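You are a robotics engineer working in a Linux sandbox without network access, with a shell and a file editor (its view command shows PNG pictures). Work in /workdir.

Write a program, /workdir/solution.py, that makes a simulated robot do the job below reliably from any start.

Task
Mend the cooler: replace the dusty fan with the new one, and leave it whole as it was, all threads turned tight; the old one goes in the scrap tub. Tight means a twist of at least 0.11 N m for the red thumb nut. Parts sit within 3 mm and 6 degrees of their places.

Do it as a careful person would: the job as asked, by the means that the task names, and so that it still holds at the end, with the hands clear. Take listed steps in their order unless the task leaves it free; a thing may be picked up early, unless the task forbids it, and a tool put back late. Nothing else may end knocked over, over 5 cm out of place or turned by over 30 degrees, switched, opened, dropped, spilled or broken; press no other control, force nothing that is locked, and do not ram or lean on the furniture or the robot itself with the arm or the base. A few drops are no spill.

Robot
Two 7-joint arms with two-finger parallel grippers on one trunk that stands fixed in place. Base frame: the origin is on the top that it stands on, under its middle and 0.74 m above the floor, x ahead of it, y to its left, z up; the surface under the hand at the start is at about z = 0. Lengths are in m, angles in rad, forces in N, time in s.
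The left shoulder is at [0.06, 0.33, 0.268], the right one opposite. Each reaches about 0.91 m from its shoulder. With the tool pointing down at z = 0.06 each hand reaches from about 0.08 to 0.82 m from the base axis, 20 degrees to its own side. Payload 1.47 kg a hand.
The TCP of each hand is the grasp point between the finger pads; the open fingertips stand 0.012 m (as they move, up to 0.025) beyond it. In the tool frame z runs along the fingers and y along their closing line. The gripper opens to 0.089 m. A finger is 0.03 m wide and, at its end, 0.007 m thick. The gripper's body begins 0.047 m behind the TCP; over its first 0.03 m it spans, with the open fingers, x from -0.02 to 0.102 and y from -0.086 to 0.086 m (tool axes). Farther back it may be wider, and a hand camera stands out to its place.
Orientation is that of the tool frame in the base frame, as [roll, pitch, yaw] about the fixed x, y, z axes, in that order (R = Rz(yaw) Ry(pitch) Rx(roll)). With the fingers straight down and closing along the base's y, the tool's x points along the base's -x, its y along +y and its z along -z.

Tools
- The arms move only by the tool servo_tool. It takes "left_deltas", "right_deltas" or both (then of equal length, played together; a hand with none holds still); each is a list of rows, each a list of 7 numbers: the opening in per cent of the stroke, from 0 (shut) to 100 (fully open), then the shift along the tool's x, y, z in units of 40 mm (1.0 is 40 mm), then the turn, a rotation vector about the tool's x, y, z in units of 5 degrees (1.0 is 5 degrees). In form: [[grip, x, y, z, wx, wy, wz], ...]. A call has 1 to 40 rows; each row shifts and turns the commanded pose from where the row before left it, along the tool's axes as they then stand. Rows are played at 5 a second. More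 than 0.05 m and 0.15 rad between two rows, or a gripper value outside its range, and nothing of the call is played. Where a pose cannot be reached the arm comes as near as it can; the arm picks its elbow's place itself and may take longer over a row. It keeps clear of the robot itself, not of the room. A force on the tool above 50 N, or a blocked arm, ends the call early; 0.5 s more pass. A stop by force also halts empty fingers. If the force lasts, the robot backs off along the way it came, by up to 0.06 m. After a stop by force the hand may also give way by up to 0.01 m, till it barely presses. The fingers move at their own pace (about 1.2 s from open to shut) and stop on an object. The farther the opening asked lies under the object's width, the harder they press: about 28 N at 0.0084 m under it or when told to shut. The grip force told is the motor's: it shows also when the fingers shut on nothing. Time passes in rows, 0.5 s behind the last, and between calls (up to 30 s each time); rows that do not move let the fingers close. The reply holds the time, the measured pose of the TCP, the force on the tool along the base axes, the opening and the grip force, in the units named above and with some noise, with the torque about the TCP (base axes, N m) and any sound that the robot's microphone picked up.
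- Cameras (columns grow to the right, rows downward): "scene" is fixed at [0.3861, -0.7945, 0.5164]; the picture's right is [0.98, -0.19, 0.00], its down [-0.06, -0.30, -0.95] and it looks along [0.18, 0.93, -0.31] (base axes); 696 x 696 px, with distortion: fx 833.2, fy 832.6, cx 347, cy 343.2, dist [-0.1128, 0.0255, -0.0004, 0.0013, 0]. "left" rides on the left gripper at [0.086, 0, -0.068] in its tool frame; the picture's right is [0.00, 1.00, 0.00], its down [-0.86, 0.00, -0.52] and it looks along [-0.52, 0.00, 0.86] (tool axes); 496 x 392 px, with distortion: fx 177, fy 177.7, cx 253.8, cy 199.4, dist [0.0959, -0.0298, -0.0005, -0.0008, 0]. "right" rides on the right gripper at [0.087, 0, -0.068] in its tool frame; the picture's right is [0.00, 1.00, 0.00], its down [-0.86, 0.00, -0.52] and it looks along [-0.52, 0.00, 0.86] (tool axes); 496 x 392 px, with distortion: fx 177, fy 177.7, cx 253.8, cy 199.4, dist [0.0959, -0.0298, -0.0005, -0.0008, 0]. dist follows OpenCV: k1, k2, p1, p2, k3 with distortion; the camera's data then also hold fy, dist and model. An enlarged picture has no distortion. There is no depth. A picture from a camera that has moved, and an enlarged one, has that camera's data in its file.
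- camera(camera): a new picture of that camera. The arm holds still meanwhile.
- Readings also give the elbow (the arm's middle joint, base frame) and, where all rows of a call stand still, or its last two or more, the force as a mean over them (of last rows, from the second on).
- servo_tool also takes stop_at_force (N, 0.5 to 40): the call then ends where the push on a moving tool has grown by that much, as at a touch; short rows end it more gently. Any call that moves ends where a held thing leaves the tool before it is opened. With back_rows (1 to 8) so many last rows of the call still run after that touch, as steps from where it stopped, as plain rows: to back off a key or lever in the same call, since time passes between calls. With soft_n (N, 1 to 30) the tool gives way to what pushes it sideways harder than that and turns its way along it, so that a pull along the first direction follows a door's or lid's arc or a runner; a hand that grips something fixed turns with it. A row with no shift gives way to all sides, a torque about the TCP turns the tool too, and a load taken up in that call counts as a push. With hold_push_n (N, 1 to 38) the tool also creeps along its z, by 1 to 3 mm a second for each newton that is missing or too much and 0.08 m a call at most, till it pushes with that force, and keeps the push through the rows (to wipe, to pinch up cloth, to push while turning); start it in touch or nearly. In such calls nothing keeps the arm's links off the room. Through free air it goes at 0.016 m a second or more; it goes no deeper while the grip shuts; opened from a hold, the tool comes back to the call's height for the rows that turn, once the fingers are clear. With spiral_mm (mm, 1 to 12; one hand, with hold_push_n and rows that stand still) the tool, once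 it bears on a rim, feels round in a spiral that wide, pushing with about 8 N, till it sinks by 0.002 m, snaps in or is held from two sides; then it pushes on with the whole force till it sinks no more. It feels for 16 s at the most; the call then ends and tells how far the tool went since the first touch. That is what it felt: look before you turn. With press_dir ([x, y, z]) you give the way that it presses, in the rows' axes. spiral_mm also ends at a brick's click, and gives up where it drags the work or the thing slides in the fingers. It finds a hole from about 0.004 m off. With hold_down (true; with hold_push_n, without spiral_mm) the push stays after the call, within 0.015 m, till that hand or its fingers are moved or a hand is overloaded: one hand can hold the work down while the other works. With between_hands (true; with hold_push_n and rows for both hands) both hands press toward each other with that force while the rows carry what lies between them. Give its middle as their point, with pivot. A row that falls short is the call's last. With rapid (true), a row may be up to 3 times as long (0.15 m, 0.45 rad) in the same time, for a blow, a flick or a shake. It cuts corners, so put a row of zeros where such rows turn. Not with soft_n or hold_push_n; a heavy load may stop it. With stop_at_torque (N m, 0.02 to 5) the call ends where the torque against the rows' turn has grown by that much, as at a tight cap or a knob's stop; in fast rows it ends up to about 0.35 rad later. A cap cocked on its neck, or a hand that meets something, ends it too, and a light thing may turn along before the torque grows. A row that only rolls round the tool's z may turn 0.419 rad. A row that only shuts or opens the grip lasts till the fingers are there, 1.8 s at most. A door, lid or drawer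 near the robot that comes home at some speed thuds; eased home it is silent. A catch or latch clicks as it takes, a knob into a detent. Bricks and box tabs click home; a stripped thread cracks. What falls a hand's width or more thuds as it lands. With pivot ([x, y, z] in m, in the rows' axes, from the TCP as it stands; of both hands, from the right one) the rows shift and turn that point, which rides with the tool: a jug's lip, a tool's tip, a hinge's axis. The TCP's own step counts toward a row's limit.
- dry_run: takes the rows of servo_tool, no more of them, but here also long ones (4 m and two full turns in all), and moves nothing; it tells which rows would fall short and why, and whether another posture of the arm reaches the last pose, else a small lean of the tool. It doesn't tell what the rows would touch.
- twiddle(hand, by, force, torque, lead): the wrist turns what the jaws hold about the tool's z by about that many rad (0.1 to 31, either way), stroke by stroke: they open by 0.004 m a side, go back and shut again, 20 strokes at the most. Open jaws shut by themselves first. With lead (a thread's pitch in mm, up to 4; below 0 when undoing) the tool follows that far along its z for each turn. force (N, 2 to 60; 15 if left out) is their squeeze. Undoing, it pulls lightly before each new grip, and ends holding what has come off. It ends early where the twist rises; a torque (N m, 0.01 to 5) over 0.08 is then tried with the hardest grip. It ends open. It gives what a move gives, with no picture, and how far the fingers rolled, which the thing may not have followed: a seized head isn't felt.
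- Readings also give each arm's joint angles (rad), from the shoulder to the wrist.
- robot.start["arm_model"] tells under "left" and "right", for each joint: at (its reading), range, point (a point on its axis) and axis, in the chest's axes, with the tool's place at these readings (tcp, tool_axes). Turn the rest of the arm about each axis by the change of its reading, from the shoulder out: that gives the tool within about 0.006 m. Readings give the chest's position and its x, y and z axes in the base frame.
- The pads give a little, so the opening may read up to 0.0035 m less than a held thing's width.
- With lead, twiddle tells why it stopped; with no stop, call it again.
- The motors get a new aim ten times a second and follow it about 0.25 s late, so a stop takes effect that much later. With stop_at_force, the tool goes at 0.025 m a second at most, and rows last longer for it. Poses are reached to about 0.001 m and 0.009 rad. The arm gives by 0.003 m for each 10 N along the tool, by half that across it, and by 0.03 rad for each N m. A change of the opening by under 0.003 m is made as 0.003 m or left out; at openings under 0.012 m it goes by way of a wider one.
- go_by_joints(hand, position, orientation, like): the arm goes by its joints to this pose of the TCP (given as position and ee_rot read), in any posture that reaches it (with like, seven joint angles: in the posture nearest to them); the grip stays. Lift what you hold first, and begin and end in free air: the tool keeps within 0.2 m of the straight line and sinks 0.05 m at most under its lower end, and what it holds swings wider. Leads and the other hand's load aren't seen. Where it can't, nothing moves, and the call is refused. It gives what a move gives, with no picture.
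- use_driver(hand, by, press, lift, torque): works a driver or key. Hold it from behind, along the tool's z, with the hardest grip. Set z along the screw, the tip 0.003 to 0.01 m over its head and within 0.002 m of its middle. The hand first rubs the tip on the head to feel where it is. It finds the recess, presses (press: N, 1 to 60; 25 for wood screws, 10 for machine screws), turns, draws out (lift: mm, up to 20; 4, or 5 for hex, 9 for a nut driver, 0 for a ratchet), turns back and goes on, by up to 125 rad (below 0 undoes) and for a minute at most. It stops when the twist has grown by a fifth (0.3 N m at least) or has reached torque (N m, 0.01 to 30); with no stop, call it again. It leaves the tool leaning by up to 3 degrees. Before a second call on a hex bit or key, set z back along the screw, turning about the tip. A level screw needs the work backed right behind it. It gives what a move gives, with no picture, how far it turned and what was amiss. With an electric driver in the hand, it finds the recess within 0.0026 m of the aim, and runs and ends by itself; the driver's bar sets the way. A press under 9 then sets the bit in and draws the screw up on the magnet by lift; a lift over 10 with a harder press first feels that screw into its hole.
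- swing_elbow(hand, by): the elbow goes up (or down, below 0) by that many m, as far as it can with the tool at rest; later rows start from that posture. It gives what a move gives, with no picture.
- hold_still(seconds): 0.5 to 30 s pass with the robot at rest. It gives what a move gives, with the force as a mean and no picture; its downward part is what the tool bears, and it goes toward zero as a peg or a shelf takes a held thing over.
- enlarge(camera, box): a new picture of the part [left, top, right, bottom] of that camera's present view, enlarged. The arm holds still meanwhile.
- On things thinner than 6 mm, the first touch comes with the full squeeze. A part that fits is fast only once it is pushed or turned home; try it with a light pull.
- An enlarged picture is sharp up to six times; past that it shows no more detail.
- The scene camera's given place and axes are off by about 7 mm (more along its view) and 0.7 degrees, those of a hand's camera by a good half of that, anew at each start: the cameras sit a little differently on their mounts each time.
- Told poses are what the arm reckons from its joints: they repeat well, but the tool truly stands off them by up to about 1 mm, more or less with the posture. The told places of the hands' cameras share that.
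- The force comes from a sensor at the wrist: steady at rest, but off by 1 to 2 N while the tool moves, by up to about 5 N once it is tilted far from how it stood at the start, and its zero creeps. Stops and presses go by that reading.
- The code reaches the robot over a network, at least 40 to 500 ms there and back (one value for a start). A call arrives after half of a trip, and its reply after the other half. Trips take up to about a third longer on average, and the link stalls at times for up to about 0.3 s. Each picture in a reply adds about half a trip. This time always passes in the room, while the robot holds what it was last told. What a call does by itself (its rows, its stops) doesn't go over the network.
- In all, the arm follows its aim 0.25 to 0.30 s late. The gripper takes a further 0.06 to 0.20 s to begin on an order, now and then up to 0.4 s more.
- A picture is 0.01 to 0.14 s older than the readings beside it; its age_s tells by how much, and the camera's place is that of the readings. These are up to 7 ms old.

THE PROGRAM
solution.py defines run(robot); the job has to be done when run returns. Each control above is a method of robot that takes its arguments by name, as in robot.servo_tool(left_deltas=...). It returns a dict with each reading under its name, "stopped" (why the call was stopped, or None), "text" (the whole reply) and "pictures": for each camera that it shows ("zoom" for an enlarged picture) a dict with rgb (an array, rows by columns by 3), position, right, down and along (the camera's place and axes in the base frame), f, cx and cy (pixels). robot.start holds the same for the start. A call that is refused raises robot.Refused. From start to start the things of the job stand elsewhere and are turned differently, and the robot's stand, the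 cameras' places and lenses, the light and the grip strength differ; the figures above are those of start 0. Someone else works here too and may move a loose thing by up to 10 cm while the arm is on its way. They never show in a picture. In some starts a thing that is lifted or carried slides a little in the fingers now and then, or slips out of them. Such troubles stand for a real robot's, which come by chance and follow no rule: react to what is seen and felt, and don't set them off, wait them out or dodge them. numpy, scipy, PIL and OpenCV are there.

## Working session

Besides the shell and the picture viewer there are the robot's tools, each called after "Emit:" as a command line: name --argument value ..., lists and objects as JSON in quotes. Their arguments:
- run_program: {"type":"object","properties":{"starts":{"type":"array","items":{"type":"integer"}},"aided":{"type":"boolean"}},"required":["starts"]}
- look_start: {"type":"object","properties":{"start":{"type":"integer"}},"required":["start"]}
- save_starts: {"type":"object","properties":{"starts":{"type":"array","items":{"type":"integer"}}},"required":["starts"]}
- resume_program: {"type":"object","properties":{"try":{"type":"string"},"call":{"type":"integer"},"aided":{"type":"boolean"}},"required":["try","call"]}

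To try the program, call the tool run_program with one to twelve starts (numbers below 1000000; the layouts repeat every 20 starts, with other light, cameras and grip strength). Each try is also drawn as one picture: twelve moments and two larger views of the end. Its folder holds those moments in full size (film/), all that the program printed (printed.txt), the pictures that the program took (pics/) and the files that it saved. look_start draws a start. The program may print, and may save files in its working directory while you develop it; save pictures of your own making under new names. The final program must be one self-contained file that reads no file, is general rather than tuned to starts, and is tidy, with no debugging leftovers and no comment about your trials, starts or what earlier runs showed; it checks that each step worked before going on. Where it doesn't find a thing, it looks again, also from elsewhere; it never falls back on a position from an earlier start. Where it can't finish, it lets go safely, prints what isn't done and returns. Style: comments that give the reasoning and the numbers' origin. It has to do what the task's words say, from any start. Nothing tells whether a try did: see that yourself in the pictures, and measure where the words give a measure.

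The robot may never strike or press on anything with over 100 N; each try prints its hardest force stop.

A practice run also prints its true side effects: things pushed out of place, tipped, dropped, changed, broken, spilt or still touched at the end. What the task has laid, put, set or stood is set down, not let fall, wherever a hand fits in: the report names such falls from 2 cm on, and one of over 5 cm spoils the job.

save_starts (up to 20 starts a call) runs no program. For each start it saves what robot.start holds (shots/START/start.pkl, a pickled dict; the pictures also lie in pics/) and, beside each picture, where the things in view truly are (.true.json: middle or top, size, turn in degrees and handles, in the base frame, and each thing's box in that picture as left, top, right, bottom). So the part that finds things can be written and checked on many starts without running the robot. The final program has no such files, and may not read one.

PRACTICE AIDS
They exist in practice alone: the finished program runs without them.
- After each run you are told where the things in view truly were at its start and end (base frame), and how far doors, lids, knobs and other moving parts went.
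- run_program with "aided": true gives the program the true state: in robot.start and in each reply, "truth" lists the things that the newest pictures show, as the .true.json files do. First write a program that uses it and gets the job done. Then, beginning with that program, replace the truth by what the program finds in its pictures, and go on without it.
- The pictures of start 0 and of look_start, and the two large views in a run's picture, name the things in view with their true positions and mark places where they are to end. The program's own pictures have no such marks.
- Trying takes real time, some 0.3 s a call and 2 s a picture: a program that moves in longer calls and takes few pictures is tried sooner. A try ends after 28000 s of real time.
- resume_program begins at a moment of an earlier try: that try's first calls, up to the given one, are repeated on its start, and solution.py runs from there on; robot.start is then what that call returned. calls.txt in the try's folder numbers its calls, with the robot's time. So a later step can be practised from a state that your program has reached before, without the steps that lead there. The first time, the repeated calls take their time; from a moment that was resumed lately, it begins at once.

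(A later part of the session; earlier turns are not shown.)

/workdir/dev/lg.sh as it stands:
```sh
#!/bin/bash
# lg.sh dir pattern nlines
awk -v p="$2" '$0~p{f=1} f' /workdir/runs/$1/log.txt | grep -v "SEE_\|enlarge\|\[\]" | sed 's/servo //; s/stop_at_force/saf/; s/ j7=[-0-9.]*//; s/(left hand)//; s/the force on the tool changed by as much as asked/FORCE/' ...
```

```bash
cd /workdir; cat src/e_job.py
```

```text
# ---------------------------------------------------------------------------- the job

CLEAR_Z = 0.112         # whatever travels stays above this: the nuts reach up to 0.106
SURVEY_Z = 0.30         # from here the hand's camera sees the whole board
OVERHEAD = 0.068        # with the TCP this far behind a thing, the camera looks straight down on it
FRONT = -45 * DEG       # hand yaw of choice: mid-range for the wrist, camera away from the leaflet
SQUEEZE = 0.009         # jaws told to go this far under a part's width hold it with their full 28 N
PLAY = 0.015            # the jaws open this much wider than the part to be taken
TRIES = 6


class Job:
    def __init__(self, robot):
        self.robot = robot
        self.hand = Hand(robot, "left")
        self.wide = View(robot.start["pictures"]["left"])
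        self.camera = np.linalg.inv(self.hand.pose) @ self.wide.told
        self.mount = np.eye(4)

        # Fingertips stay 2 mm or more above a part's underside, so they can set it down.
        self.old_fan = square_part("dusty fan", FAN, 0.025, is_dusty, PLATE_Z, 0.012)
        self.new_fan = square_part("new fan", FAN, 0.025, has_white_label, PLATE_Z, 0.012)
        self.filter = square_part("dust filter", FILTER, 0.009, is_blue, 0.078, 0.0065)
        self.guard = square_part("finger guard", GUARD, 0.007, is_white, 0.087, 0.005)
        self.nuts = [thumb_nut("first thumb nut"), thumb_nut("second thumb nut")]
        self.tub = Part("scrap tub", TUB, (0.058, 0.052), 0.028, np.pi,
                        rectangle(45, 40, -24, gap=20)[:, :3], is_yellow)
        self.plate = Part("cooler", PLATE, (0.062, 0.036), 0.003, np.pi, FRAME_FACE,
                          lambda face, middle: True, PLATE_Z - 0.003)
        self.parts = [self.old_fan, self.new_fan, self.filter, self.guard, *self.nuts, self.tub]

        self.stack = [self.old_fan, self.filter, self.guard]    # on the studs, from below
        self.screwed = {}       # nut: the stud (-1 or 1) that it is on
        self.held = None
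        self.in_hand = None     # the held part's pose in the tool frame
        self.board = self.board_tint = self.bare_cells = None

    # ------------------------------------------------------------------------ moving

    def cruise_z(self):
        """The TCP's height at which fingers and load pass over everything on the board."""
        below = finger_reach(self.hand.width)
        if self.held:
            below = max(below, self.in_hand[2, 3] + self.held.height)
        return CLEAR_Z + below

    def check_hold(self):
        """Jaws that have lost their part press on nothing and close farther."""
        if self.held and (self.hand.squeeze < 5 or self.hand.width < 2 * self.held.half[0] - 0.004):
            part, self.held = self.held, None
            part.pose = levelled(self.hand.pose, BOARD_Z + part.height)
            self.rise()
            self.search(part)
            raise Mishap(f"the {part.name} slipped out of the fingers")

    def rise(self):
        if self.hand.aim[2, 3] < self.cruise_z() - MM:
            self.hand.move(at_height(self.hand.aim, self.cruise_z()), 0.015)
        self.check_hold()

    def travel(self, goal):
        """Up, across and down. Under the cruising height it goes gently and stops at a touch."""
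        self.rise()
        hand = self.hand
        height = max(goal[2, 3], self.cruise_z())
        above = at_height(goal, height)
        stopped = hand.arrive(above)
        self.check_hold()
        if not stopped and goal[2, 3] < height:
            stopped = hand.play(hand.path(above, goal, 0.01) + [goal], stop_at_force=6)
            self.check_hold()
        if stopped or np.linalg.norm(hand.pose[:3, 3] - goal[:3, 3]) > 5 * MM:
            raise Mishap(f"the hand did not get where it was sent ({stopped})")

    def clearance(self, tool, opening, ignore):
        """The least gap between the hand in this pose and the known things around it."""
        points = carry(tool, hand_outline(opening))
        boxes = [(part.pose, part.half) for part in self.parts
                 if part.pose is not None and part not in ignore and part is not self.held]
        if self.plate not in ignore:
            boxes += [(self.plate.pose, (0.08, 0.058)), (at_height(self.plate.pose, STUD_Z), (0.03, 0.03))]
        # The leaflet stands 1 cm or more behind the board's inner edge and leans back.
        local = carry(np.linalg.inv(self.board), points)
        gaps = [np.min(BOARD_HALF[1] + 0.01 + 0.3 * local[:, 2] - local[:, 1])]
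        for pose, half in boxes:
            local = carry(np.linalg.inv(pose), points)
            outside = np.c_[np.abs(local[:, :2]) - half, local[:, 2]]
            gaps.append(np.min(np.linalg.norm(np.maximum(outside, 0), axis=1) + np.minimum(outside.max(1), 0)))
        return min(gaps)

    def best_tool_pose(self, tools, opening, ignore=()):
        """Of these poses the one with room enough that is nearest to the yaw of choice."""
        def merit(tool):
            awkward = max(0.0, abs(yaw_of(tool)) - 130 * DEG)
            return (min(self.clearance(tool, opening, ignore), 0.02) - 0.1 * awkward
                    - 0.002 * abs(wrap(yaw_of(tool) - FRONT)))
        return max(tools, key=merit)

    # ------------------------------------------------------------------------ looking

    def zoom(self, plane, half):
        """An enlarged picture of a window of a plane."""
        hx, hy = np.broadcast_to(half, 2)
        outline = carry(plane, rectangle(hx / MM, hy / MM, gap=hx / MM / 4)[:, :3])
        pixels = self.wide.pixels(outline, self.hand.pose @ self.camera @ self.mount)
        size = np.array(self.wide.rgb.shape[1::-1])
        low = np.clip(pixels.min(0) - 2, 0, size - 40)
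        high = np.clip(pixels.max(0) + 2, low + 39, size - 1)
        reply = self.robot.enlarge(camera="left", box=[int(v) for v in (*low, *high)])
        return View(reply["pictures"]["zoom"], self.mount)

    def wide_view(self):
        return View(self.robot.camera(camera="left")["pictures"]["left"], self.mount)

    def go_overhead(self, pose, yaw=FRONT, z=None):
        """Puts the camera straight over a thing."""
        z = self.cruise_z() + 0.01 if z is None else z
        self.travel(flat(pose[0, 3], pose[1, 3], z, yaw) @ flat(x=-OVERHEAD) @ FINGERS_DOWN)

    def look(self, part, window=0.015, view=None, spread=None):
        """The part's pose if it shows near its last one, else None."""
        view = view or self.zoom(part.pose, np.add(part.half, window))
        if spread is None:
            spread = LYING if tilt_of(part.pose) < DEG else ANYHOW
        turns = np.arange(-9, 10, 1.5) * DEG if part.period else None
        seen = sightings(view, part, part.pose, window, spread=spread, turns=turns)
        return seen[0][1] if seen else None

    def find_work_area(self):
        """Clears the way of the idle hand and finds the board, first roughly, then from above."""
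        idle = Hand(self.robot, "right")
        for hand in (idle, self.hand):
            hand.move(at_height(hand.aim, max(hand.aim[2, 3], SURVEY_Z + 0.03)))
        idle.move(flat(0.35, -0.30, SURVEY_Z + 0.03, yaw_of(idle.aim)) @ FINGERS_DOWN)
        views = [View(picture) for picture in self.robot.start["pictures"].values()]
        self.board = find_board(views, (0.5, 0.0), 0.5)
        for y in (0.3, 0.1, -0.1):
            if self.board is None:
                self.travel(flat(0.45, y, SURVEY_Z + 0.05) @ FINGERS_DOWN)
                self.board = find_board([self.wide_view()], (0.5, y), 0.4)
        if self.board is None:
            raise GiveUp("the project board was not found")
        # Turn the wrist only once it is over the board, away from the leaflet.
        self.hand.move(flat(*self.board[:2, 3], SURVEY_Z + 0.03, yaw_of(self.hand.aim)) @ FINGERS_DOWN)
        self.map_board()

    def go_survey(self, along=0.0, across=0.0):
        self.travel(at_height(self.board @ flat(along, across, 0, -QUARTER), SURVEY_Z) @ FINGERS_DOWN)

    def map_board(self):
        """Finds the board's edges anew, and how much bare board lies around each spot on it."""
        self.go_survey()
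        view = self.wide_view()
        board = find_board([view], self.board[:2, 3], 0.12)
        self.board = self.board if board is None else board
        cell = 0.004
        image, points = view.plan(self.board, BOARD_HALF, cell)
        self.board_tint = np.nanmedian(tint(image), axis=(0, 1))
        bare = np.pad(self.is_bare(image), 1).astype(np.uint8)
        room = cv2.distanceTransform(bare, cv2.DIST_L2, 5)[1:-1, 1:-1] * cell
        self.bare_cells = np.dstack([points[..., :2], room])[::3, ::3].reshape(-1, 3)

    def is_bare(self, image):
        """Shadows change the board's tint by under 0.1; grey things differ from it by 0.3."""
        return np.abs(tint(image) - self.board_tint).max(-1) < 0.15

    def board_views(self):
        """Enlarged pictures of the board and its margin, in three windows that overlap."""
        half = np.array([0.13, BOARD_HALF[1] + 0.02])
        for along in (0.0, -0.23, 0.23):
            window = self.board @ flat(along)
            yield self.zoom(raised(window, 0.02), half + 0.04), window, half

    def levels(self, part):
        """The heights at which a part's top may be."""
        if part is self.plate or part in self.stack:
            return [part.seat_z + part.height]
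        if part is self.tub:
            return [BOARD_Z + part.height]
        top = self.stack[-1] if self.stack else self.plate
        supports = {BOARD_Z, PLATE_Z, top.seat_z + top.height, STUD_Z}
        return [z + part.height for z in sorted(supports)]

    def spot(self, part, view, window, half, levels):
        """Looks for a part in a wide window. Notes its pose and tells whether it showed."""
        spread = ANYHOW * [1, 1, 1, 0.005, 0.005, 1]
        twins = [nut.pose for nut in self.nuts
                 if part in self.nuts and nut is not part and nut.pose is not None]
        for z in levels:
            for share, pose in sightings(view, part, at_height(window, z), half, MM, spread):
                if all(apart(pose, twin) > 0.014 for twin in twins):
                    if part.pose is not None and part.period:
                        pose = pose @ flat(yaw=part.period * round(
                            wrap(yaw_of(part.pose) - yaw_of(pose)) / part.period))
                    part.pose = levelled(pose, z)
                    return True
        return False

    def survey(self, wanted):
        """Looks over the whole board for these parts, from several places if need be."""
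        for along, across in ((0, 0), (0.12, 0.06), (-0.12, 0.06), (0, -0.05)):
            self.go_survey(along, across)
            for view, window, half in self.board_views():
                wanted = [part for part in wanted
                          if not self.spot(part, view, window, half, self.levels(part)[:1])]
                if not wanted:
                    return
        raise GiveUp(f"the {wanted[0].name} was not found")

    def search(self, part):
        """Finds a part that is not where it was: first nearby, then anywhere on the board."""
        window = levelled(part.pose, BOARD_Z)
        for yaw in (FRONT, FRONT + QUARTER):
            self.go_overhead(window, yaw, z=0.24)
            if self.spot(part, self.zoom(raised(window, 0.04), 0.13), window, 0.11, self.levels(part)):
                return
        self.survey([part])

    def square_yaw(self, pose):
        """The hand yaw in line with a square thing that is nearest to the yaw of choice."""
        return FRONT + wrap(yaw_of(pose) - FRONT, QUARTER)

    def calibrate(self):
        """Finds how the camera truly sits on the hand: its told place is some 4 mm off.

        The guard is seen from five poses, three of them a quarter turn apart about the same
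        axis. Only the right correction makes all five agree on where the guard is.
        """
        guard, yaw = self.guard, self.square_yaw(self.guard.pose)
        views, finds = [], []
        for back, z, turn in ((OVERHEAD, 0.22, 0), (OVERHEAD, 0.15, 0), (0, 0.15, -QUARTER),
                              (0, 0.15, 0), (0, 0.15, QUARTER)):
            self.travel(flat(*guard.pose[:2, 3], z, yaw + turn) @ flat(x=-back) @ FINGERS_DOWN)
            views.append(self.zoom(guard.pose, 0.05))
            # The camera's error in height changes the guard's size in the picture by up to 6 %.
            seen = [s for dz in (-0.005, 0, 0.005)
                    for s in sightings(views[-1], guard, raised(guard.pose, dz), 0.02,
                                       spread=ANYHOW, turns=np.arange(-3, 4, 1.5) * DEG)]
            if not seen:
                self.search(guard)
                raise Mishap("the cooler was not where it had been seen")
            finds.append(find_edges(views[-1], GUARD, max(seen, key=lambda s: s[0])[1], 0.5 * MM))

        def residuals(x):
            pose = guard.pose @ flat(x[0], x[1], 0, x[2])
            return np.concatenate([misses(view, GUARD, pose, found, view.told @ nudge(x[3:]))
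                                   for view, found in zip(views, finds)])

        weight, x = np.concatenate([found[2] for found in finds]), np.zeros(9)
        for outlier in (10 * MM, MM, 0.25 * MM):
            x = adjust(residuals, weight, x, [0.05, 0.05, 0.2] + [5 * MM] * 3 + [0.01] * 3, outlier)
        each = np.split(np.abs(residuals(x)) * (weight > 0.5), len(views))
        if max(np.median(errors[errors > 0]) for errors in each) > 0.25 * MM:
            raise Mishap("the views of the guard do not agree")
        self.mount = nudge(x[3:])
        guard.pose = guard.pose @ flat(x[0], x[1], 0, x[2])

    def see_cooler(self, yaw=None):
        """Measures the cooler from above and sets the poses of all that sits on it.

        The topmost part shows where it is. The fins then give the exact pose: they are fixed
        to the studs, while the parts have some play on them.
        """
        top = self.stack[-1] if self.stack else self.plate
        for _ in range(3):
            self.go_overhead(top.pose, self.square_yaw(top.pose) if yaw is None else yaw)
            view = self.zoom(levelled(top.pose, PLATE_Z), 0.07)
            seen = self.look(top, 0.012, view)
            if seen is not None:
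                plate = levelled(seen, PLATE_Z)
                if self.plate.pose is not None:
                    plate = plate @ flat(yaw=QUARTER * round(wrap(yaw_of(self.plate.pose) - yaw_of(plate)) / QUARTER))
                fits = [refine(view, HEAT_SINK, plate @ flat(yaw=turn), LYING + [0, 0, MM, 0, 0, 0])
                        for turn in (0, QUARTER)]
                plate, share = max(fits, key=lambda fit: fit[1])
                if share > GOOD_FIT and apart(plate, seen) < 1.5 * MM:
                    self.plate.pose = levelled(plate, PLATE_Z)
                    for part in [*self.stack, *self.screwed]:
                        part.pose = self.seat(part, self.screwed.get(part, 0))
< truncated lines 281-286 >
..."A part's pose when it sits in its place on the cooler; a nut's on the given stud."""
        offset = stud * STUD_OFFSET
        return at_height(self.plate.pose @ flat(offset, offset), part.seat_z + part.height)

    def see_held(self):
        """Measures how the held part sits in the fingers; it may slide at any time."""
        part = self.held
        expected = self.hand.pose @ self.in_hand
        view = self.zoom(expected, np.add(part.half, 0.012))
        # The pads leave a part free only to slide between them and to tip about their normal.
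        spread = [5 * MM, 0.5 * MM, 3 * MM, 0.3 * DEG, 5 * DEG, 0.3 * DEG]
        best = (0, None)
        for drop, tip in [(0, 0), (0.004, 0)] + [(0.002, a * DEG) for a in (-8, 8, -16, 16, -26, 26)]:
            plane = expected @ nudge([0, 0, -drop, 0, tip, 0])
            seen = sightings(view, part, plane, (0.012, 0.003), spread=spread, turns=[0.0])
            best = max([best, *seen], key=lambda s: s[0])
            if best[0] > 0.66:
                break
        if best[1] is None:
            return False
        self.in_hand = np.linalg.inv(self.hand.pose) @ best[1]
        return True

    # ------------------------------------------------------------------------ taking and leaving

    @staticmethod
    def grip_pose(part):
        """The tool's pose in a part's frame when it holds it."""
        return flat(z=finger_reach(2 * part.half[0]) - part.bite) @ FINGERS_DOWN

    @staticmethod
    def turns(part):
        return np.arange(0, 2 * np.pi, part.period or np.pi / 6)

    def grasp(self, part, yaw=None):
        """Closes the jaws on a part, after a last look from just above it."""
        width = 2 * part.half[0]
        on_cooler = part in self.stack or part in self.screwed
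        for _ in range(4):
            if on_cooler:
                self.see_cooler()
            self.hand.opening = width + PLAY
            turns = self.turns(part) if yaw is None else [yaw - yaw_of(part.pose)]
            near_studs = apart(part.pose, self.plate.pose) < 0.045
            ignore = [part] + ([self.plate, *self.stack] if near_studs else [])
            tool = self.best_tool_pose([part.pose @ flat(yaw=turn) @ self.grip_pose(part) for turn in turns],
                                       width + PLAY, ignore)
            grip = np.linalg.inv(part.pose) @ tool
            hover = flat(z=-part.bite - 0.02)
            self.travel(tool @ hover)
            seen = self.look(part)
            if seen is not None and apart(seen, part.pose) < (1.5 * MM if on_cooler else 6 * MM):
                break
            if seen is not None:
                part.pose = seen
            elif not on_cooler:
                self.search(part)
        else:
            raise Mishap(f"the {part.name} does not stay where it is seen")
        if not on_cooler:
            part.pose = seen
        tool = part.pose @ grip
        hand = self.hand
        if hand.play(hand.path(hand.aim, tool @ hover) + hand.path(tool @ hover, tool, 0.005),
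                     stop_at_force=6):
            raise Mishap(f"the fingers met something beside the {part.name}")
        self.hand.jaws(width - SQUEEZE)
        if abs(self.hand.width - width) > 2 * MM:
            raise Mishap(f"the jaws did not close on the {part.name}")

    def take(self, part):
        """Has the part in the hand afterwards, lifted clear and with its pose there measured."""
        if self.held is not part:
            self.grasp(part)
            if part in self.screwed:
                self.undo(part)
            if part in self.stack:
                self.stack.remove(part)
            self.held, self.in_hand = part, np.linalg.inv(self.grip_pose(part))
            if apart(part.pose, self.plate.pose) < 0.045:
                # Slowly off the studs; if it jams, the cooler is not to come along.
                lift = max(0.0, STUD_Z + 0.003 - part.pose[2, 3] + part.height)
                jammed = self.hand.move(raised(self.hand.aim, lift), 0.005, stop_at_force=10)
                self.check_hold()
                if jammed:
                    self.let_go()
                    raise Mishap(f"the {part.name} jams on the studs")
        self.rise()

    def let_go(self):
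        part, self.held = self.held, None
        if part:
            part.pose = self.hand.pose @ self.in_hand
            self.hand.jaws(2 * part.half[0] + 0.01)

    def tool_for(self, pose, turns, ignore=()):
        """The tool's pose that brings the held part to this pose, turned by one of these turns."""
        tools = [pose @ flat(yaw=turn) @ np.linalg.inv(self.in_hand) for turn in turns]
        return self.best_tool_pose(tools, 2 * self.held.half[0] + 0.01, ignore)

    def set_down(self, tool):
        """Lowers the held part till it touches, and lets go only if that is at the right height."""
        part = self.held
        self.travel(raised(tool, 0.008))
        touched = self.hand.move(raised(tool, -0.005), 0.001, stop_at_force=2.5)
        self.check_hold()
        if not touched:
            raise Mishap(f"the {part.name} found nothing to stand on")
        self.let_go()
        part.pose = levelled(part.pose, (tool @ self.in_hand)[2, 3])
        self.rise()

    def free_spot(self, part):
        """The spot nearest to the cooler with bare board all round, also for the fingers."""
        radius = np.hypot(*part.half) if part.period else part.half[0]
        x, y, room = self.bare_cells.T
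        room = room.copy()
        for other in self.parts:
            if other is not part and other.pose is not None:
                room = np.minimum(room, np.hypot(x - other.pose[0, 3], y - other.pose[1, 3]) - np.hypot(*other.half))
        cost = (np.hypot(x - self.plate.pose[0, 3], y - self.plate.pose[1, 3])
                + 20 * np.maximum(0, radius + 0.035 - room))
        for k in np.argsort(cost)[:200]:
            pose = flat(x[k], y[k], BOARD_Z + part.height, yaw_of(self.hand.aim))
            if room[k] > radius + 0.005:
                tool = self.tool_for(pose, self.turns(part))
                if self.clearance(tool, 2 * part.half[0] + PLAY, ()) > 0.015:
                    return pose
        raise GiveUp(f"there is no room on the board for the {part.name}")

    def park(self, part):
        """Lays a part on a free spot of the board."""
        self.take(part)
        spot = self.free_spot(part)
        self.travel(at_height(self.tool_for(spot, self.turns(part)), self.cruise_z()))
        # The held part hides the board from 3 cm behind the spot on.
        image, _ = self.wide_view().plan(levelled(spot, BOARD_Z), 0.025, 0.002)
        if self.is_bare(image).mean() < 0.97:
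            self.map_board()
            raise Mishap(f"the spot chosen for the {part.name} is taken")
        self.see_held()
        self.set_down(self.tool_for(spot, self.turns(part)))

    def scrap(self, part):
        """Sets a part down in the tub, with the jaws opening along the tub's longer side."""
        self.take(part)
        tub = self.tub
        self.go_overhead(tub.pose, self.square_yaw(tub.pose))
        seen = self.look(tub, 0.02)
        if seen is None:
            self.search(tub)
            raise Mishap("the tub was not where it had been seen")
        tub.pose = seen
        self.see_held()
        floor = levelled(tub.pose, TUB_FLOOR_Z + part.height)
        self.set_down(self.tool_for(floor, (QUARTER, -QUARTER), ignore=[tub]))

    # ------------------------------------------------------------------------ the studs

    def aim_at_studs(self, stud, turns, gap):
        """Brings the held part over the studs. Gives the tool's pose with the part seated."""
        part, ignore = self.held, [self.plate, *self.stack]
        self.see_cooler(yaw_of(self.tool_for(self.seat(part, stud), turns, ignore)))
        lift = STUD_Z + gap - part.seat_z
        tool = self.tool_for(self.seat(part, stud), turns, ignore)
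        self.travel(raised(tool, lift + 0.006))
        if not self.see_held():
            self.park(part)
            raise Mishap(f"the {part.name} sits askew in the fingers")
        tool = self.tool_for(self.seat(part, stud), turns, ignore)
        self.hand.move(raised(tool, lift))
        self.check_hold()
        return tool

    def fit(self, part):
        """Lowers a fan, the filter or the guard over both studs onto its seat."""
        self.take(part)
        tool = self.aim_at_studs(0, self.turns(part), 0.004)
        touched = self.hand.move(raised(tool, -0.004), 0.002, stop_at_force=5)
        self.check_hold()
        if touched and self.hand.pose[2, 3] > tool[2, 3] + 1.5 * MM:
            # The holes have about 0.7 mm of play; from farther off they have to be felt for.
            self.hand.play([self.hand.aim] * 2, hold_push_n=5, spiral_mm=2)
            self.check_hold()
        if not touched or self.hand.pose[2, 3] > tool[2, 3] + 1.5 * MM:
            raise Mishap(f"the {part.name} did not slide down the studs")
        self.let_go()
        self.stack.append(part)
        part.pose = self.seat(part)
        self.see_cooler()

    def undo(self, nut):
        """Turns a gripped nut off its stud: five turns, of which a call does two and a half."""
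        for _ in range(4):
            stopped = self.hand.twiddle(by=-31, lead=-PITCH_MM, force=20)
            if stopped:
                break
        if not stopped or "come off" not in stopped:
            raise Mishap(f"the {nut.name} did not come off ({stopped})")
        self.hand.opening = 2 * nut.half[0] - SQUEEZE
        del self.screwed[nut]

    def holds_fast(self, free):
        """Whether the held nut resists a light pull. The whole cooler weighs 9 N and tips at
        about 4, so the pull goes by millimetres and ends at 1.5 N."""
        hand = self.hand
        neutral = at_height(hand.aim, hand.pose[2, 3])
        for dz in np.arange(1, 5) * MM:
            hand.move(raised(neutral, dz))
            self.check_hold()
            if hand.lift - free < -1.5:
                hand.move(neutral)
                return True
        return False

    def screw_on(self, nut, stud):
        """Starts a nut on its stud and runs it down to the guard."""
        hand = self.hand
        if nut in self.screwed:
            self.grasp(nut)
        else:
            self.take(nut)
            # From this yaw the wrist can roll the 200 degrees that catch the thread.
            start = 90 * DEG - yaw_of(self.plate.pose)
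            tool = self.aim_at_studs(stud, [start], 0.004)
            free = hand.lift
            on_tip = tool[2, 3] + STUD_Z - nut.seat_z
            touched = hand.move(at_height(tool, on_tip - 0.004), 0.001, stop_at_force=3)
            self.check_hold()
            if not touched:
                raise Mishap(f"the {nut.name} missed its stud")
            hand.roll(200 * DEG, 12.5 * DEG, hold_push_n=4)
            if not self.holds_fast(free):
                raise Mishap(f"the {nut.name} did not catch its thread")
            self.held, self.screwed[nut] = None, stud
        for _ in range(3):
            stopped = hand.twiddle(by=31, lead=PITCH_MM, force=15, torque=0.16)
            if stopped:
                break
        if not stopped or "twist" not in stopped:
            raise Mishap(f"the {nut.name} did not run down to the guard ({stopped})")
        hand.jaws(2 * nut.half[0] + PLAY)
        self.rise()

    def tighten(self, nut):
        """Turns a nut on, with the hardest grip, till the wrist bears a steady twist.

        The twist grows by 0.0045 N m a degree. Between steps the wrist gives back a quarter of
        it, so readings of 0.13 N m mean about 0.17: well over the 0.11 asked for, and under
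        the 0.21 at which the knurl slips in the pads.
        """
        hand = self.hand
        free = hand.twist
        self.grasp(nut, yaw=45 * DEG)
        twists = [0.0] * 3
        while np.mean(twists[-3:]) < 0.13 and len(twists) < 3 + 24:
            hand.roll(5 * DEG, 2.5 * DEG)
            twists.append(hand.twist - free)
        hand.jaws(2 * nut.half[0] + PLAY)
        self.rise()
        if np.mean(twists[-6:]) < 0.11 and np.mean(twists[-3:]) < 0.13:
            raise Mishap(f"the {nut.name} is not tight")

    # ------------------------------------------------------------------------ the whole

    def get_bearings(self):
        self.survey([self.guard, self.new_fan, self.tub])
        self.calibrate()
        view = self.see_cooler()
        for nut, stud in zip(self.nuts, (-1, 1)):
            nut.pose = self.seat(nut, stud)
            if self.look(nut, 0.003, view) is None:
                raise Mishap("the thumb nuts do not show on their studs")
            self.screwed[nut] = stud

    def inspect(self):
        view = self.see_cooler()
        for nut in self.nuts:
            if self.look(nut, 0.002, view) is None:
                raise Mishap(f"the {nut.name} does not show on its stud")

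    def plan(self):
        first, second = self.nuts
        return [("find the board", self.find_work_area),
                ("find the cooler, the new fan and the tub", self.get_bearings),
                ("take off the first thumb nut", self.park, first),
                ("take off the second thumb nut", self.park, second),
                ("take off the finger guard", self.park, self.guard),
                ("take off the dust filter", self.park, self.filter),
                ("put the dusty fan in the scrap tub", self.scrap, self.old_fan),
                ("fit the new fan", self.fit, self.new_fan),
                ("fit the dust filter", self.fit, self.filter),
                ("fit the finger guard", self.fit, self.guard),
                ("screw on the first thumb nut", self.screw_on, first, -1),
                ("screw on the second thumb nut", self.screw_on, second, 1),
                ("tighten the first thumb nut", self.tighten, first),
                ("tighten the second thumb nut", self.tighten, second),
                ("check the cooler", self.inspect)]

    def attempt(self, step, *arguments):
        for _ in range(TRIES):
            try:
                return step(*arguments)
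            except Mishap as mishap:
                print(f"Trying again: {mishap}.")
                if not self.held:
                    self.hand.jaws(max(self.hand.opening, self.hand.width + 0.006))
        raise GiveUp("it went wrong too often")

    def withdraw(self):
        """Leaves the hand empty, open and well above the work."""
        self.rise()
        self.hand.move(at_height(self.hand.aim, max(self.hand.aim[2, 3], 0.25)))


def run(robot):
    job = Job(robot)
    steps = job.plan()
    try:
        while steps:
            job.attempt(*steps[0][1:])
            steps.pop(0)
        print("The cooler is mended.")
    except (GiveUp, robot.Refused) as reason:
        print(f"Stopped: {reason}. Not done: {'; '.join(step[0] for step in steps)}.")
    job.withdraw()
```

```bash
cd /workdir; sed -n 278,290p src/e_job.py; ls runs/019_start11 runs/019_start11/film; grep -c . runs/019_start11/log.txt; dev/lg.sh 019_start11 "^TIGHTEN" 90 200
```

```text
                    self.plate.pose = levelled(plate, PLATE_Z)
                    for part in [*self.stack, *self.screwed]:
                        part.pose = self.seat(part, self.screwed.get(part, 0))
                    return view
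            self.search(top)
        raise Mishap("the cooler could not be measured")

    def seat(self, part, stud=0):
        """A part's pose when it sits in its place on the cooler; a nut's on the given stud."""
        offset = stud * STUD_OFFSET
        return at_height(self.plate.pose @ flat(offset, offset), part.seat_z + part.height)

    def see_held(self):
runs/019_start11:
calls.txt
film
film.png
log.txt
pics
printed.txt
solution.py

runs/019_start11/film:
00_0s.png
01_22s.png
02_36s.png
03_58s.png
04_201s.png
05_234s.png
06_322s.png
07_437s.png
08_512s.png
09_601s.png
10_729s.png
11_917s.png
596

TIGHTEN first thumb nut
GRASP first thumb nut
  #228 t881 n13  p=[0.468, 0.3986, 0.1475] r=[-179.8    0.   -43.6] F=[0.1, 0.4, -0.8] Mz=0.0 w=0.0336 g=0.1  off [-0.9 -0.2  0.7] [ 0.2 -0.  -0.2]
    see finger guard [0.83] (0.5185 0.3521 0.0942 y46.3 t0.0) ERR [0.5 0.1 0.7] yaw 0.3 tilt 0
   -> (0.5181 0.3520 0.0530 y46.3 t0.0)
  #230 t885 n13  p=[0.519, 0.3164, 0.152] r=[-179.9   -0.1   45.4] F=[-0.2, 0.3, -0.6] Mz=-0.01 w=0.0336 g=0.0  off [ 0.1 -0.3  0.7] [ 0.1  0.1 -0.4]
    see first thumb nut [0.9] (0.5187 0.3166 0.1060 y46.3 t0.0) ERR [-0.3  0.6  0. ] yaw 0.0 tilt 0
  #232 t887 n7 {'saf': 6} p=[0.5193, 0.3163, 0.1237] r=[-179.9   -0.1   45.4] F=[-0.4, 0.4, -0.6] Mz=-0.02 w=0.0336 g=0.0  off [ 0.4 -0.4  0.2] [ 0.1  0.1 -0.4]
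  #233 t888 n1  p=[0.5192, 0.3163, 0.1236] r=[180.   -0.1  45.4] F=[-1.0, 0.6, -0.4] Mz=0.0 w=0.0187 g=23.8  off [ 0.3 -0.4  0.1] [-0.   0.1 -0.4]
  #234 t890 n2  p=[0.5193, 0.3164, 0.1236] r=[180.   -0.1  40.5] F=[1.2, 0.3, -0.8] Mz=0.15 w=0.0187 g=23.5  off [ 0.4 -0.3  0.1] [-0.   0.1 -0.5]
  #235 t891 n2  p=[0.5195, 0.3165, 0.1236] r=[-180.    -0.1   35.2] F=[-1.0, 0.8, -0.3] Mz=0.11 w=0.0187 g=23.0  off [ 0.6 -0.2  0.1] [-0.   0.1 -0.2]
  #236 t892 n2  p=[0.5196, 0.3165, 0.1236] r=[-180.    -0.2   30.4] F=[1.7, 0.3, -0.9] Mz=0.11 w=0.0187 g=23.7  off [ 0.7 -0.2  0.1] [-0.   0.2 -0.4]
  #237 t893 n1  p=[0.5193, 0.3165, 0.1242] r=[-179.8    0.2   30.3] F=[-0.1, 0.5, -0.7] Mz=-0.01 w=0.0336 g=0.0  off [ 0.4 -0.2  0.7] [ 0.2 -0.2 -0.3]
  #238 t894 n1  p=[0.5188, 0.3166, 0.1378] r=[-179.8    0.1   30.4] F=[-0.5, 0.2, -0.9] Mz=-0.02 w=0.0336 g=0.0  off [-0.1 -0.1  1. ] [ 0.2 -0.1 -0.4]
TIGHTEN second thumb nut
GRASP second thumb nut
  #239 t897 n11  p=[0.4688, 0.3993, 0.1476] r=[-179.9    0.1  -43.7] F=[-0.2, 0.4, -1.0] Mz=-0.02 w=0.0336 g=0.1  off [-0.2  0.3  0.8] [ 0.1 -0.1 -0. ]
    see finger guard [0.83] (0.5183 0.3523 0.0942 y46.3 t0.0) ERR [0.3 0.3 0.7] yaw 0.3 tilt 0
   -> (0.5180 0.3522 0.0530 y46.2 t0.0)
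  #241 t900 n13  p=[0.5175, 0.3875, 0.1524] r=[180.    0.3  45.2] F=[-0.2, 0.7, -0.9] Mz=-0.01 w=0.0336 g=0.1  off [ 0.3 -0.1  1.1] [ 0.  -0.3 -0.2]
    see second thumb nut [0.92] (0.5171 0.3871 0.1060 y46.2 t0.0) ERR [0.1 0.1 0. ] yaw 0.0 tilt 0
  #243 t903 n7 {'saf': 6} p=[0.517, 0.3876, 0.124] r=[-179.9    0.4   45.1] F=[-0.3, 0.5, -0.9] Mz=-0.01 w=0.0336 g=0.2  off [-0.2  0.   0.5] [ 0.1 -0.4 -0.1]
  #244 t904 n1  p=[0.5174, 0.3873, 0.1243] r=[179.9   0.3  45.1] F=[0.5, -0.8, -0.3] Mz=-0.05 w=0.0187 g=23.4  off [ 0.2 -0.3  0.8] [-0.1 -0.3 -0.1]
  #245 t905 n2  p=[0.5176, 0.3878, 0.1244] r=[-180.     0.1   40.4] F=[1.3, -0.3, -0.9] Mz=0.12 w=0.0187 g=23.5  off [0.4 0.2 0.9] [ 0.  -0.1 -0.4]
  #246 t906 n2  p=[0.5174, 0.3876, 0.1244] r=[180.    0.   35.5] F=[0.3, 0.0, -0.2] Mz=0.03 w=0.0187 g=22.6  off [0.2 0.  0.9] [ 0.  -0.  -0.5]
  #247 t908 n2  p=[0.5174, 0.3875, 0.1244] r=[179.9   0.   30.3] F=[-0.1, 0.2, -0.7] Mz=0.04 w=0.0187 g=23.1  off [ 0.2 -0.1  0.9] [-0.1  0.  -0.3]
  #248 t909 n2  p=[0.5174, 0.3875, 0.1244] r=[-180.     0.    25.3] F=[0.2, 0.5, -1.0] Mz=0.11 w=0.0187 g=22.5  off [ 0.2 -0.1  0.9] [ 0.  -0.  -0.3]
  #249 t910 n2  p=[0.5174, 0.3875, 0.1244] r=[-180.     0.    20.3] F=[-0.1, 0.3, -0.8] Mz=0.09 w=0.0187 g=22.3  off [ 0.2 -0.1  0.9] [ 0.  -0.  -0.3]
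  #250 t911 n2  p=[0.5175, 0.3875, 0.1244] r=[179.9  -0.2  15.6] F=[1.5, 0.2, -0.7] Mz=0.16 w=0.0187 g=22.7  off [ 0.3 -0.1  0.9] [-0.1  0.2 -0.6]
  #251 t912 n1  p=[0.5173, 0.3877, 0.1242] r=[-180.     0.3   15. ] F=[-0.3, 0.6, -0.7] Mz=-0.01 w=0.0336 g=0.0  off [0.1 0.1 0.7] [ 0.  -0.3 -0. ]
  #252 t913 n1  p=[0.5167, 0.3872, 0.1381] r=[-180.     0.2   15. ] F=[-0.1, 0.5, -0.7] Mz=-0.01 w=0.0336 g=0.0  off [-0.5 -0.4  1.3] [ 0.  -0.2 -0. ]
  #253 t915 n9  p=[0.4686, 0.3995, 0.148] r=[-179.9    0.   -43.5] F=[-0.2, 0.5, -0.8] Mz=0.0 w=0.0336 g=0.0  off [-0.2  0.2  1.2] [ 0.1 -0.  -0.3]
    see finger guard [0.83] (0.5180 0.3524 0.0941 y46.4 t0.0) ERR [-0.   0.4  0.6] yaw 0.4 tilt 0
   -> (0.5176 0.3522 0.0530 y46.3 t0.0)
    see first thumb nut [0.91] (0.5183 0.3169 0.1060 y46.3 t0.0) ERR [ 0.3  0.9 -0. ] yaw 0.0 tilt 0
    see second thumb nut [0.87] (0.5168 0.3876 0.1060 y46.3 t0.0) ERR [-0.2  0.6 -0. ] yaw 0.0 tilt 0
PRINT The cooler is mended.
  #255 t917 n4  p=[0.4687, 0.3991, 0.2514] r=[-179.9    0.   -43.5] F=[-0.3, 0.4, -1.1] Mz=-0.02 w=0.0336 g=0.2  off [-0.1 -0.2  1.4] [ 0.1 -0.  -0.3]
```

```bash
cd /workdir; cat dev/lg.sh; grep -n "twidd" runs/019_start11/log.txt runs/019_start2/log.txt | cut -c1-520; dev/lg.sh 019_start2 "^TIGHTEN" 90 170 | grep -v "see\|->"
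```

```text
#!/bin/bash
# lg.sh dir pattern nlines
awk -v p="$2" '$0~p{f=1} f' /workdir/runs/$1/log.txt | grep -v "SEE_\|enlarge\|\[\]" | sed 's/servo //; s/stop_at_force/saf/; s/ j7=[-0-9.]*//; s/(left hand)//; s/the force on the tool changed by as much as asked/FORCE/' | awk '/^      off/{printf "%s", substr($0,6); next} {printf "\n%s", $0}' | cut -c1-${4:-190} | head -${3:-30}
runs/019_start11/log.txt:91:  #35 t128 twidd n0 {'hand': 'left', 'by': -31, 'lead': -0.7, 'force': 20} p=[0.519, 0.3165, 0.1244] r=[179.7   0.2 146.5] F=[0.4, 0.2, -0.3] Mz=0.0 w=0.0283 g=0.0 j7=2.604  fingers rolled: -15.882
runs/019_start11/log.txt:92:  #36 t201 twidd n0 {'hand': 'left', 'by': -31, 'lead': -0.7, 'force': 20} p=[0.5193, 0.3166, 0.1319] r=[179.7  -0.1 146.3] F=[0.2, 0.2, -0.4] Mz=0.01 w=0.0187 g=27.8 j7=2.581 it has come off its thread and is still held fingers rolled: -15.708
runs/019_start11/log.txt:166:  #68 t322 twidd n0 {'hand': 'left', 'by': -31, 'lead': -0.7, 'force': 20} p=[0.518, 0.3868, 0.1251] r=[179.5   0.2 166.2] F=[0.0, -0.2, -0.6] Mz=0.0 w=0.0283 g=0.1 j7=2.758  fingers rolled: -16.232
runs/019_start11/log.txt:167:  #69 t392 twidd n0 {'hand': 'left', 'by': -31, 'lead': -0.7, 'force': 20} p=[0.5183, 0.3868, 0.1312] r=[179.5   0.  165.8] F=[0.2, 0.0, -0.5] Mz=0.01 w=0.0184 g=28.4 j7=2.758 it has come off its thread and is still held fingers rolled: -15.708
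runs/019_start11/log.txt:475:  #202 t674 twidd n0 {'hand': 'left', 'by': 31, 'lead': 0.7, 'force': 15, 'torque': 0.16} p=[0.519, 0.3162, 0.1241] r=[ 179.5   -0.5 -160.3] F=[-0.3, 0.1, -0.9] Mz=-0.01 w=0.0288 g=0.1 j7=-2.738  fingers rolled: 16.581
runs/019_start11/log.txt:476:  #203 t728 twidd n0 {'hand': 'left', 'by': 31, 'lead': 0.7, 'force': 15, 'torque': 0.16} p=[0.5189, 0.3163, 0.1228] r=[180.    0.4  44. ] F=[0.0, 0.3, -1.1] Mz=-0.02 w=0.0288 g=0.1 j7=0.787 the twist at the wrist rose to the torque asked for fingers rolled: 9.896
runs/019_start11/log.txt:522:  #224 t821 twidd n0 {'hand': 'left', 'by': 31, 'lead': 0.7, 'force': 15, 'torque': 0.16} p=[0.5173, 0.3871, 0.1279] r=[-179.6    0.1 -149.9] F=[-0.1, 0.3, -0.7] Mz=0.0 w=0.0288 g=0.1 j7=-2.74  fingers rolled: 16.406
runs/019_start11/log.txt:523:  #225 t876 twidd n0 {'hand': 'left', 'by': 31, 'lead': 0.7, 'force': 15, 'torque': 0.16} p=[0.5169, 0.3869, 0.1254] r=[179.4  -0.8  43.7] F=[0.1, 0.2, -0.9] Mz=-0.01 w=0.0288 g=0.0 j7=0.628 the twist at the wrist rose to the torque asked for fingers rolled: 9.896
runs/019_start2/log.txt:79:  #29 t113 twidd n0 {'hand': 'left', 'by': -31, 'lead': -0.7, 'force': 20} p=[0.5227, 0.24, 0.1242] r=[-179.4    0.   142.9] F=[-0.2, 0.0, 0.2] Mz=0.0 w=0.0284 g=0.1 j7=2.686  fingers rolled: -15.708
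runs/019_start2/log.txt:80:  #30 t183 twidd n0 {'hand': 'left', 'by': -31, 'lead': -0.7, 'force': 20} p=[0.5224, 0.2398, 0.1309] r=[-179.4    1.   142.8] F=[-0.3, 0.1, -0.1] Mz=-0.01 w=0.0187 g=28.2 j7=2.655 it has come off its thread and is still held fingers rolled: -15.708
runs/019_start2/log.txt:119:  #47 t273 twidd n0 {'hand': 'left', 'by': -31, 'lead': -0.7, 'force': 20} p=[0.5129, 0.3099, 0.125] r=[-180.     0.7  152.8] F=[-0.1, 0.0, 0.3] Mz=-0.01 w=0.0284 g=0.0 j7=2.698  fingers rolled: -15.882
runs/019_start2/log.txt:120:  #48 t343 twidd n0 {'hand': 'left', 'by': -31, 'lead': -0.7, 'force': 20} p=[0.5135, 0.3092, 0.1322] r=[179.4   1.  153.1] F=[0.0, 0.0, -0.1] Mz=-0.01 w=0.0187 g=27.5 j7=2.716 it has come off its thread and is still held fingers rolled: -15.708
runs/019_start2/log.txt:424:  #179 t618 twidd n0 {'hand': 'left', 'by': 31, 'lead': 0.7, 'force': 15, 'torque': 0.16} p=[0.5222, 0.2399, 0.1242] r=[-179.8    0.3 -170.7] F=[-0.1, 0.2, -0.3] Mz=0.0 w=0.0284 g=0.2 j7=-2.749  fingers rolled: 16.755
runs/019_start2/log.txt:425:  #180 t674 twidd n0 {'hand': 'left', 'by': 31, 'lead': 0.7, 'force': 15, 'torque': 0.16} p=[0.5219, 0.2395, 0.1223] r=[179.7   0.   38.5] F=[-0.2, 0.1, -0.1] Mz=-0.01 w=0.0288 g=0.0 j7=0.866 the twist at the wrist rose to the torque asked for fingers rolled: 9.896
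runs/019_start2/log.txt:467:  #199 t764 twidd n0 {'hand': 'left', 'by': 31, 'lead': 0.7, 'force': 15, 'torque': 0.16} p=[0.5125, 0.3095, 0.1256] r=[ 179.6   -0.3 -150. ] F=[-0.1, 0.2, 0.0] Mz=0.0 w=0.0288 g=0.1 j7=-2.559  fingers rolled: 16.406
runs/019_start2/log.txt:468:  #200 t819 twidd n0 {'hand': 'left', 'by': 31, 'lead': 0.7, 'force': 15, 'torque': 0.16} p=[0.5123, 0.3099, 0.1243] r=[179.8   1.1 -15.9] F=[0.0, 0.1, 0.2] Mz=0.0 w=0.0288 g=0.1 j7=-0.229 the twist at the wrist rose to the torque asked for fingers rolled: 9.652

TIGHTEN first thumb nut
GRASP first thumb nut
  #203 t822 n5  p=[0.4636, 0.3161, 0.1471] r=[-179.9    0.2  -36.9] F=[-0.1, -0.1, -0.1] Mz=0.0 w=0.0337 g=0.1  off [ 0.1 -0.1  0.3] [ 0.1 -0.2 -0.4]
  #205 t826 n13  p=[0.5219, 0.2393, 0.1515] r=[-179.9    0.1   45.1] F=[0.1, 0.0, 0.2] Mz=0.0 w=0.0337 g=0.0  off [-0.  -0.2  0.2] [ 0.1 -0.1 -0.1]
  #207 t829 n7 {'saf': 6} p=[0.5222, 0.2397, 0.1244] r=[-180.     0.1   45. ] F=[0.0, 0.0, 0.1] Mz=0.01 w=0.0337 g=0.1  off [0.3 0.2 0.9] [ 0.  -0.1  0. ]
  #208 t830 n1  p=[0.5221, 0.2398, 0.1242] r=[-180.     0.1   45. ] F=[-0.4, 0.4, 0.2] Mz=-0.01 w=0.0187 g=24.4  off [0.2 0.3 0.7] [ 0.  -0.1  0. ]
  #209 t831 n2  p=[0.5222, 0.2399, 0.1242] r=[180.    0.1  40.6] F=[0.2, -0.1, 0.2] Mz=0.17 w=0.0187 g=24.6  off [0.3 0.4 0.7] [ 0.  -0.1 -0.6]
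  #210 t832 n2  p=[0.5222, 0.2398, 0.1241] r=[-179.9    0.1   35.4] F=[-0.6, 0.3, 0.2] Mz=0.15 w=0.0187 g=23.0  off [0.3 0.3 0.6] [ 0.1 -0.1 -0.4]
  #211 t833 n2  p=[0.5221, 0.2398, 0.1241] r=[-179.9    0.1   30.5] F=[-0.2, 0.0, 0.5] Mz=0.08 w=0.0187 g=23.7  off [0.2 0.3 0.6] [ 0.1 -0.1 -0.5]
  #212 t834 n1  p=[0.5222, 0.2397, 0.1241] r=[-179.9    0.1   30.4] F=[-0.2, 0.0, 0.1] Mz=0.0 w=0.034 g=0.0  off [0.3 0.2 0.6] [ 0.1 -0.1 -0.4]
  #213 t835 n1  p=[0.5223, 0.2396, 0.1374] r=[-180.     0.1   30.4] F=[-0.1, 0.1, 0.1] Mz=0.0 w=0.034 g=0.1  off [0.4 0.1 0.6] [ 0.  -0.1 -0.4]
TIGHTEN second thumb nut
GRASP second thumb nut
  #214 t838 n10  p=[0.4624, 0.3156, 0.1473] r=[-180.     0.   -36.7] F=[0.0, 0.0, 0.2] Mz=0.0 w=0.034 g=0.1  off [-0.3  0.1  0.5] [ 0.  -0.  -0.3]
  #216 t841 n13  p=[0.5125, 0.3091, 0.1525] r=[179.9   0.2  45.2] F=[-0.1, 0.0, 0.0] Mz=-0.01 w=0.034 g=0.1  off [ 0.3 -0.5  1.2] [-0.1 -0.2 -0.2]
  #218 t844 n7 {'saf': 6} p=[0.5121, 0.3095, 0.1243] r=[179.9   0.2  45.1] F=[-0.2, -0.2, 0.1] Mz=0.0 w=0.034 g=0.2  off [-0.1 -0.1  0.8] [-0.1 -0.2 -0.1]
  #219 t845 n1  p=[0.5119, 0.3097, 0.1243] r=[179.9   0.2  45.1] F=[-1.5, 0.7, 0.5] Mz=0.0 w=0.0187 g=22.3  off [-0.3  0.1  0.8] [-0.1 -0.2 -0.1]
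  #220 t846 n2  p=[0.5119, 0.3098, 0.1243] r=[179.9   0.2  40.4] F=[0.4, 0.0, 0.0] Mz=0.13 w=0.0187 g=22.6  off [-0.3  0.2  0.8] [-0.1 -0.2 -0.4]
  #221 t847 n2  p=[0.512, 0.3098, 0.1243] r=[-180.     0.2   35.5] F=[1.2, 0.0, 0.0] Mz=0.09 w=0.0187 g=21.7  off [-0.2  0.2  0.8] [-0.  -0.2 -0.5]
  #222 t848 n2  p=[0.5119, 0.3098, 0.1243] r=[-180.     0.2   30.2] F=[-0.9, 0.0, 1.0] Mz=0.08 w=0.0187 g=22.9  off [-0.3  0.2  0.8] [ 0.  -0.2 -0.2]
  #223 t849 n2  p=[0.512, 0.3098, 0.1243] r=[180.    0.2  25.6] F=[0.2, 0.9, 0.3] Mz=0.15 w=0.0187 g=22.8  off [-0.2  0.2  0.8] [-0.  -0.2 -0.6]
  #224 t850 n2  p=[0.5119, 0.3098, 0.1243] r=[-180.     0.2   20.7] F=[0.2, -0.1, 0.2] Mz=0.11 w=0.0187 g=22.1  off [-0.3  0.2  0.8] [ 0.  -0.2 -0.7]
  #225 t851 n2  p=[0.5118, 0.3098, 0.1243] r=[179.9   0.2  15.6] F=[-0.5, 0.2, 0.9] Mz=0.14 w=0.0187 g=21.7  off [-0.4  0.2  0.8] [-0.1 -0.2 -0.6]
  #226 t853 n1  p=[0.5118, 0.3098, 0.1242] r=[180.    0.2  15.1] F=[-0.3, -0.2, 0.4] Mz=0.0 w=0.0337 g=0.0  off [-0.4  0.2  0.7] [ 0.  -0.2 -0.1]
  #227 t853 n1  p=[0.5125, 0.3093, 0.1378] r=[180.    0.1  15.1] F=[0.0, 0.1, 0.0] Mz=0.0 w=0.0337 g=0.1  off [ 0.3 -0.3  1. ] [ 0.  -0.1 -0.1]
  #228 t856 n8  p=[0.4633, 0.3156, 0.1477] r=[180.    0.2 -36.9] F=[-0.2, 0.0, 0.0] Mz=-0.01 w=0.0337 g=0.0  off [0.5 0.1 0.9] [ 0.  -0.2 -0.1]
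PRINT The cooler is mended.
  #230 t858 n4  p=[0.4627, 0.3154, 0.2512] r=[-179.9    0.1  -36.9] F=[0.4, 0.3, -0.1] Mz=0.0 w=0.0337 g=0.0  off [-0.1 -0.1  1.2] [ 0.1 -0.1 -0.1]
```

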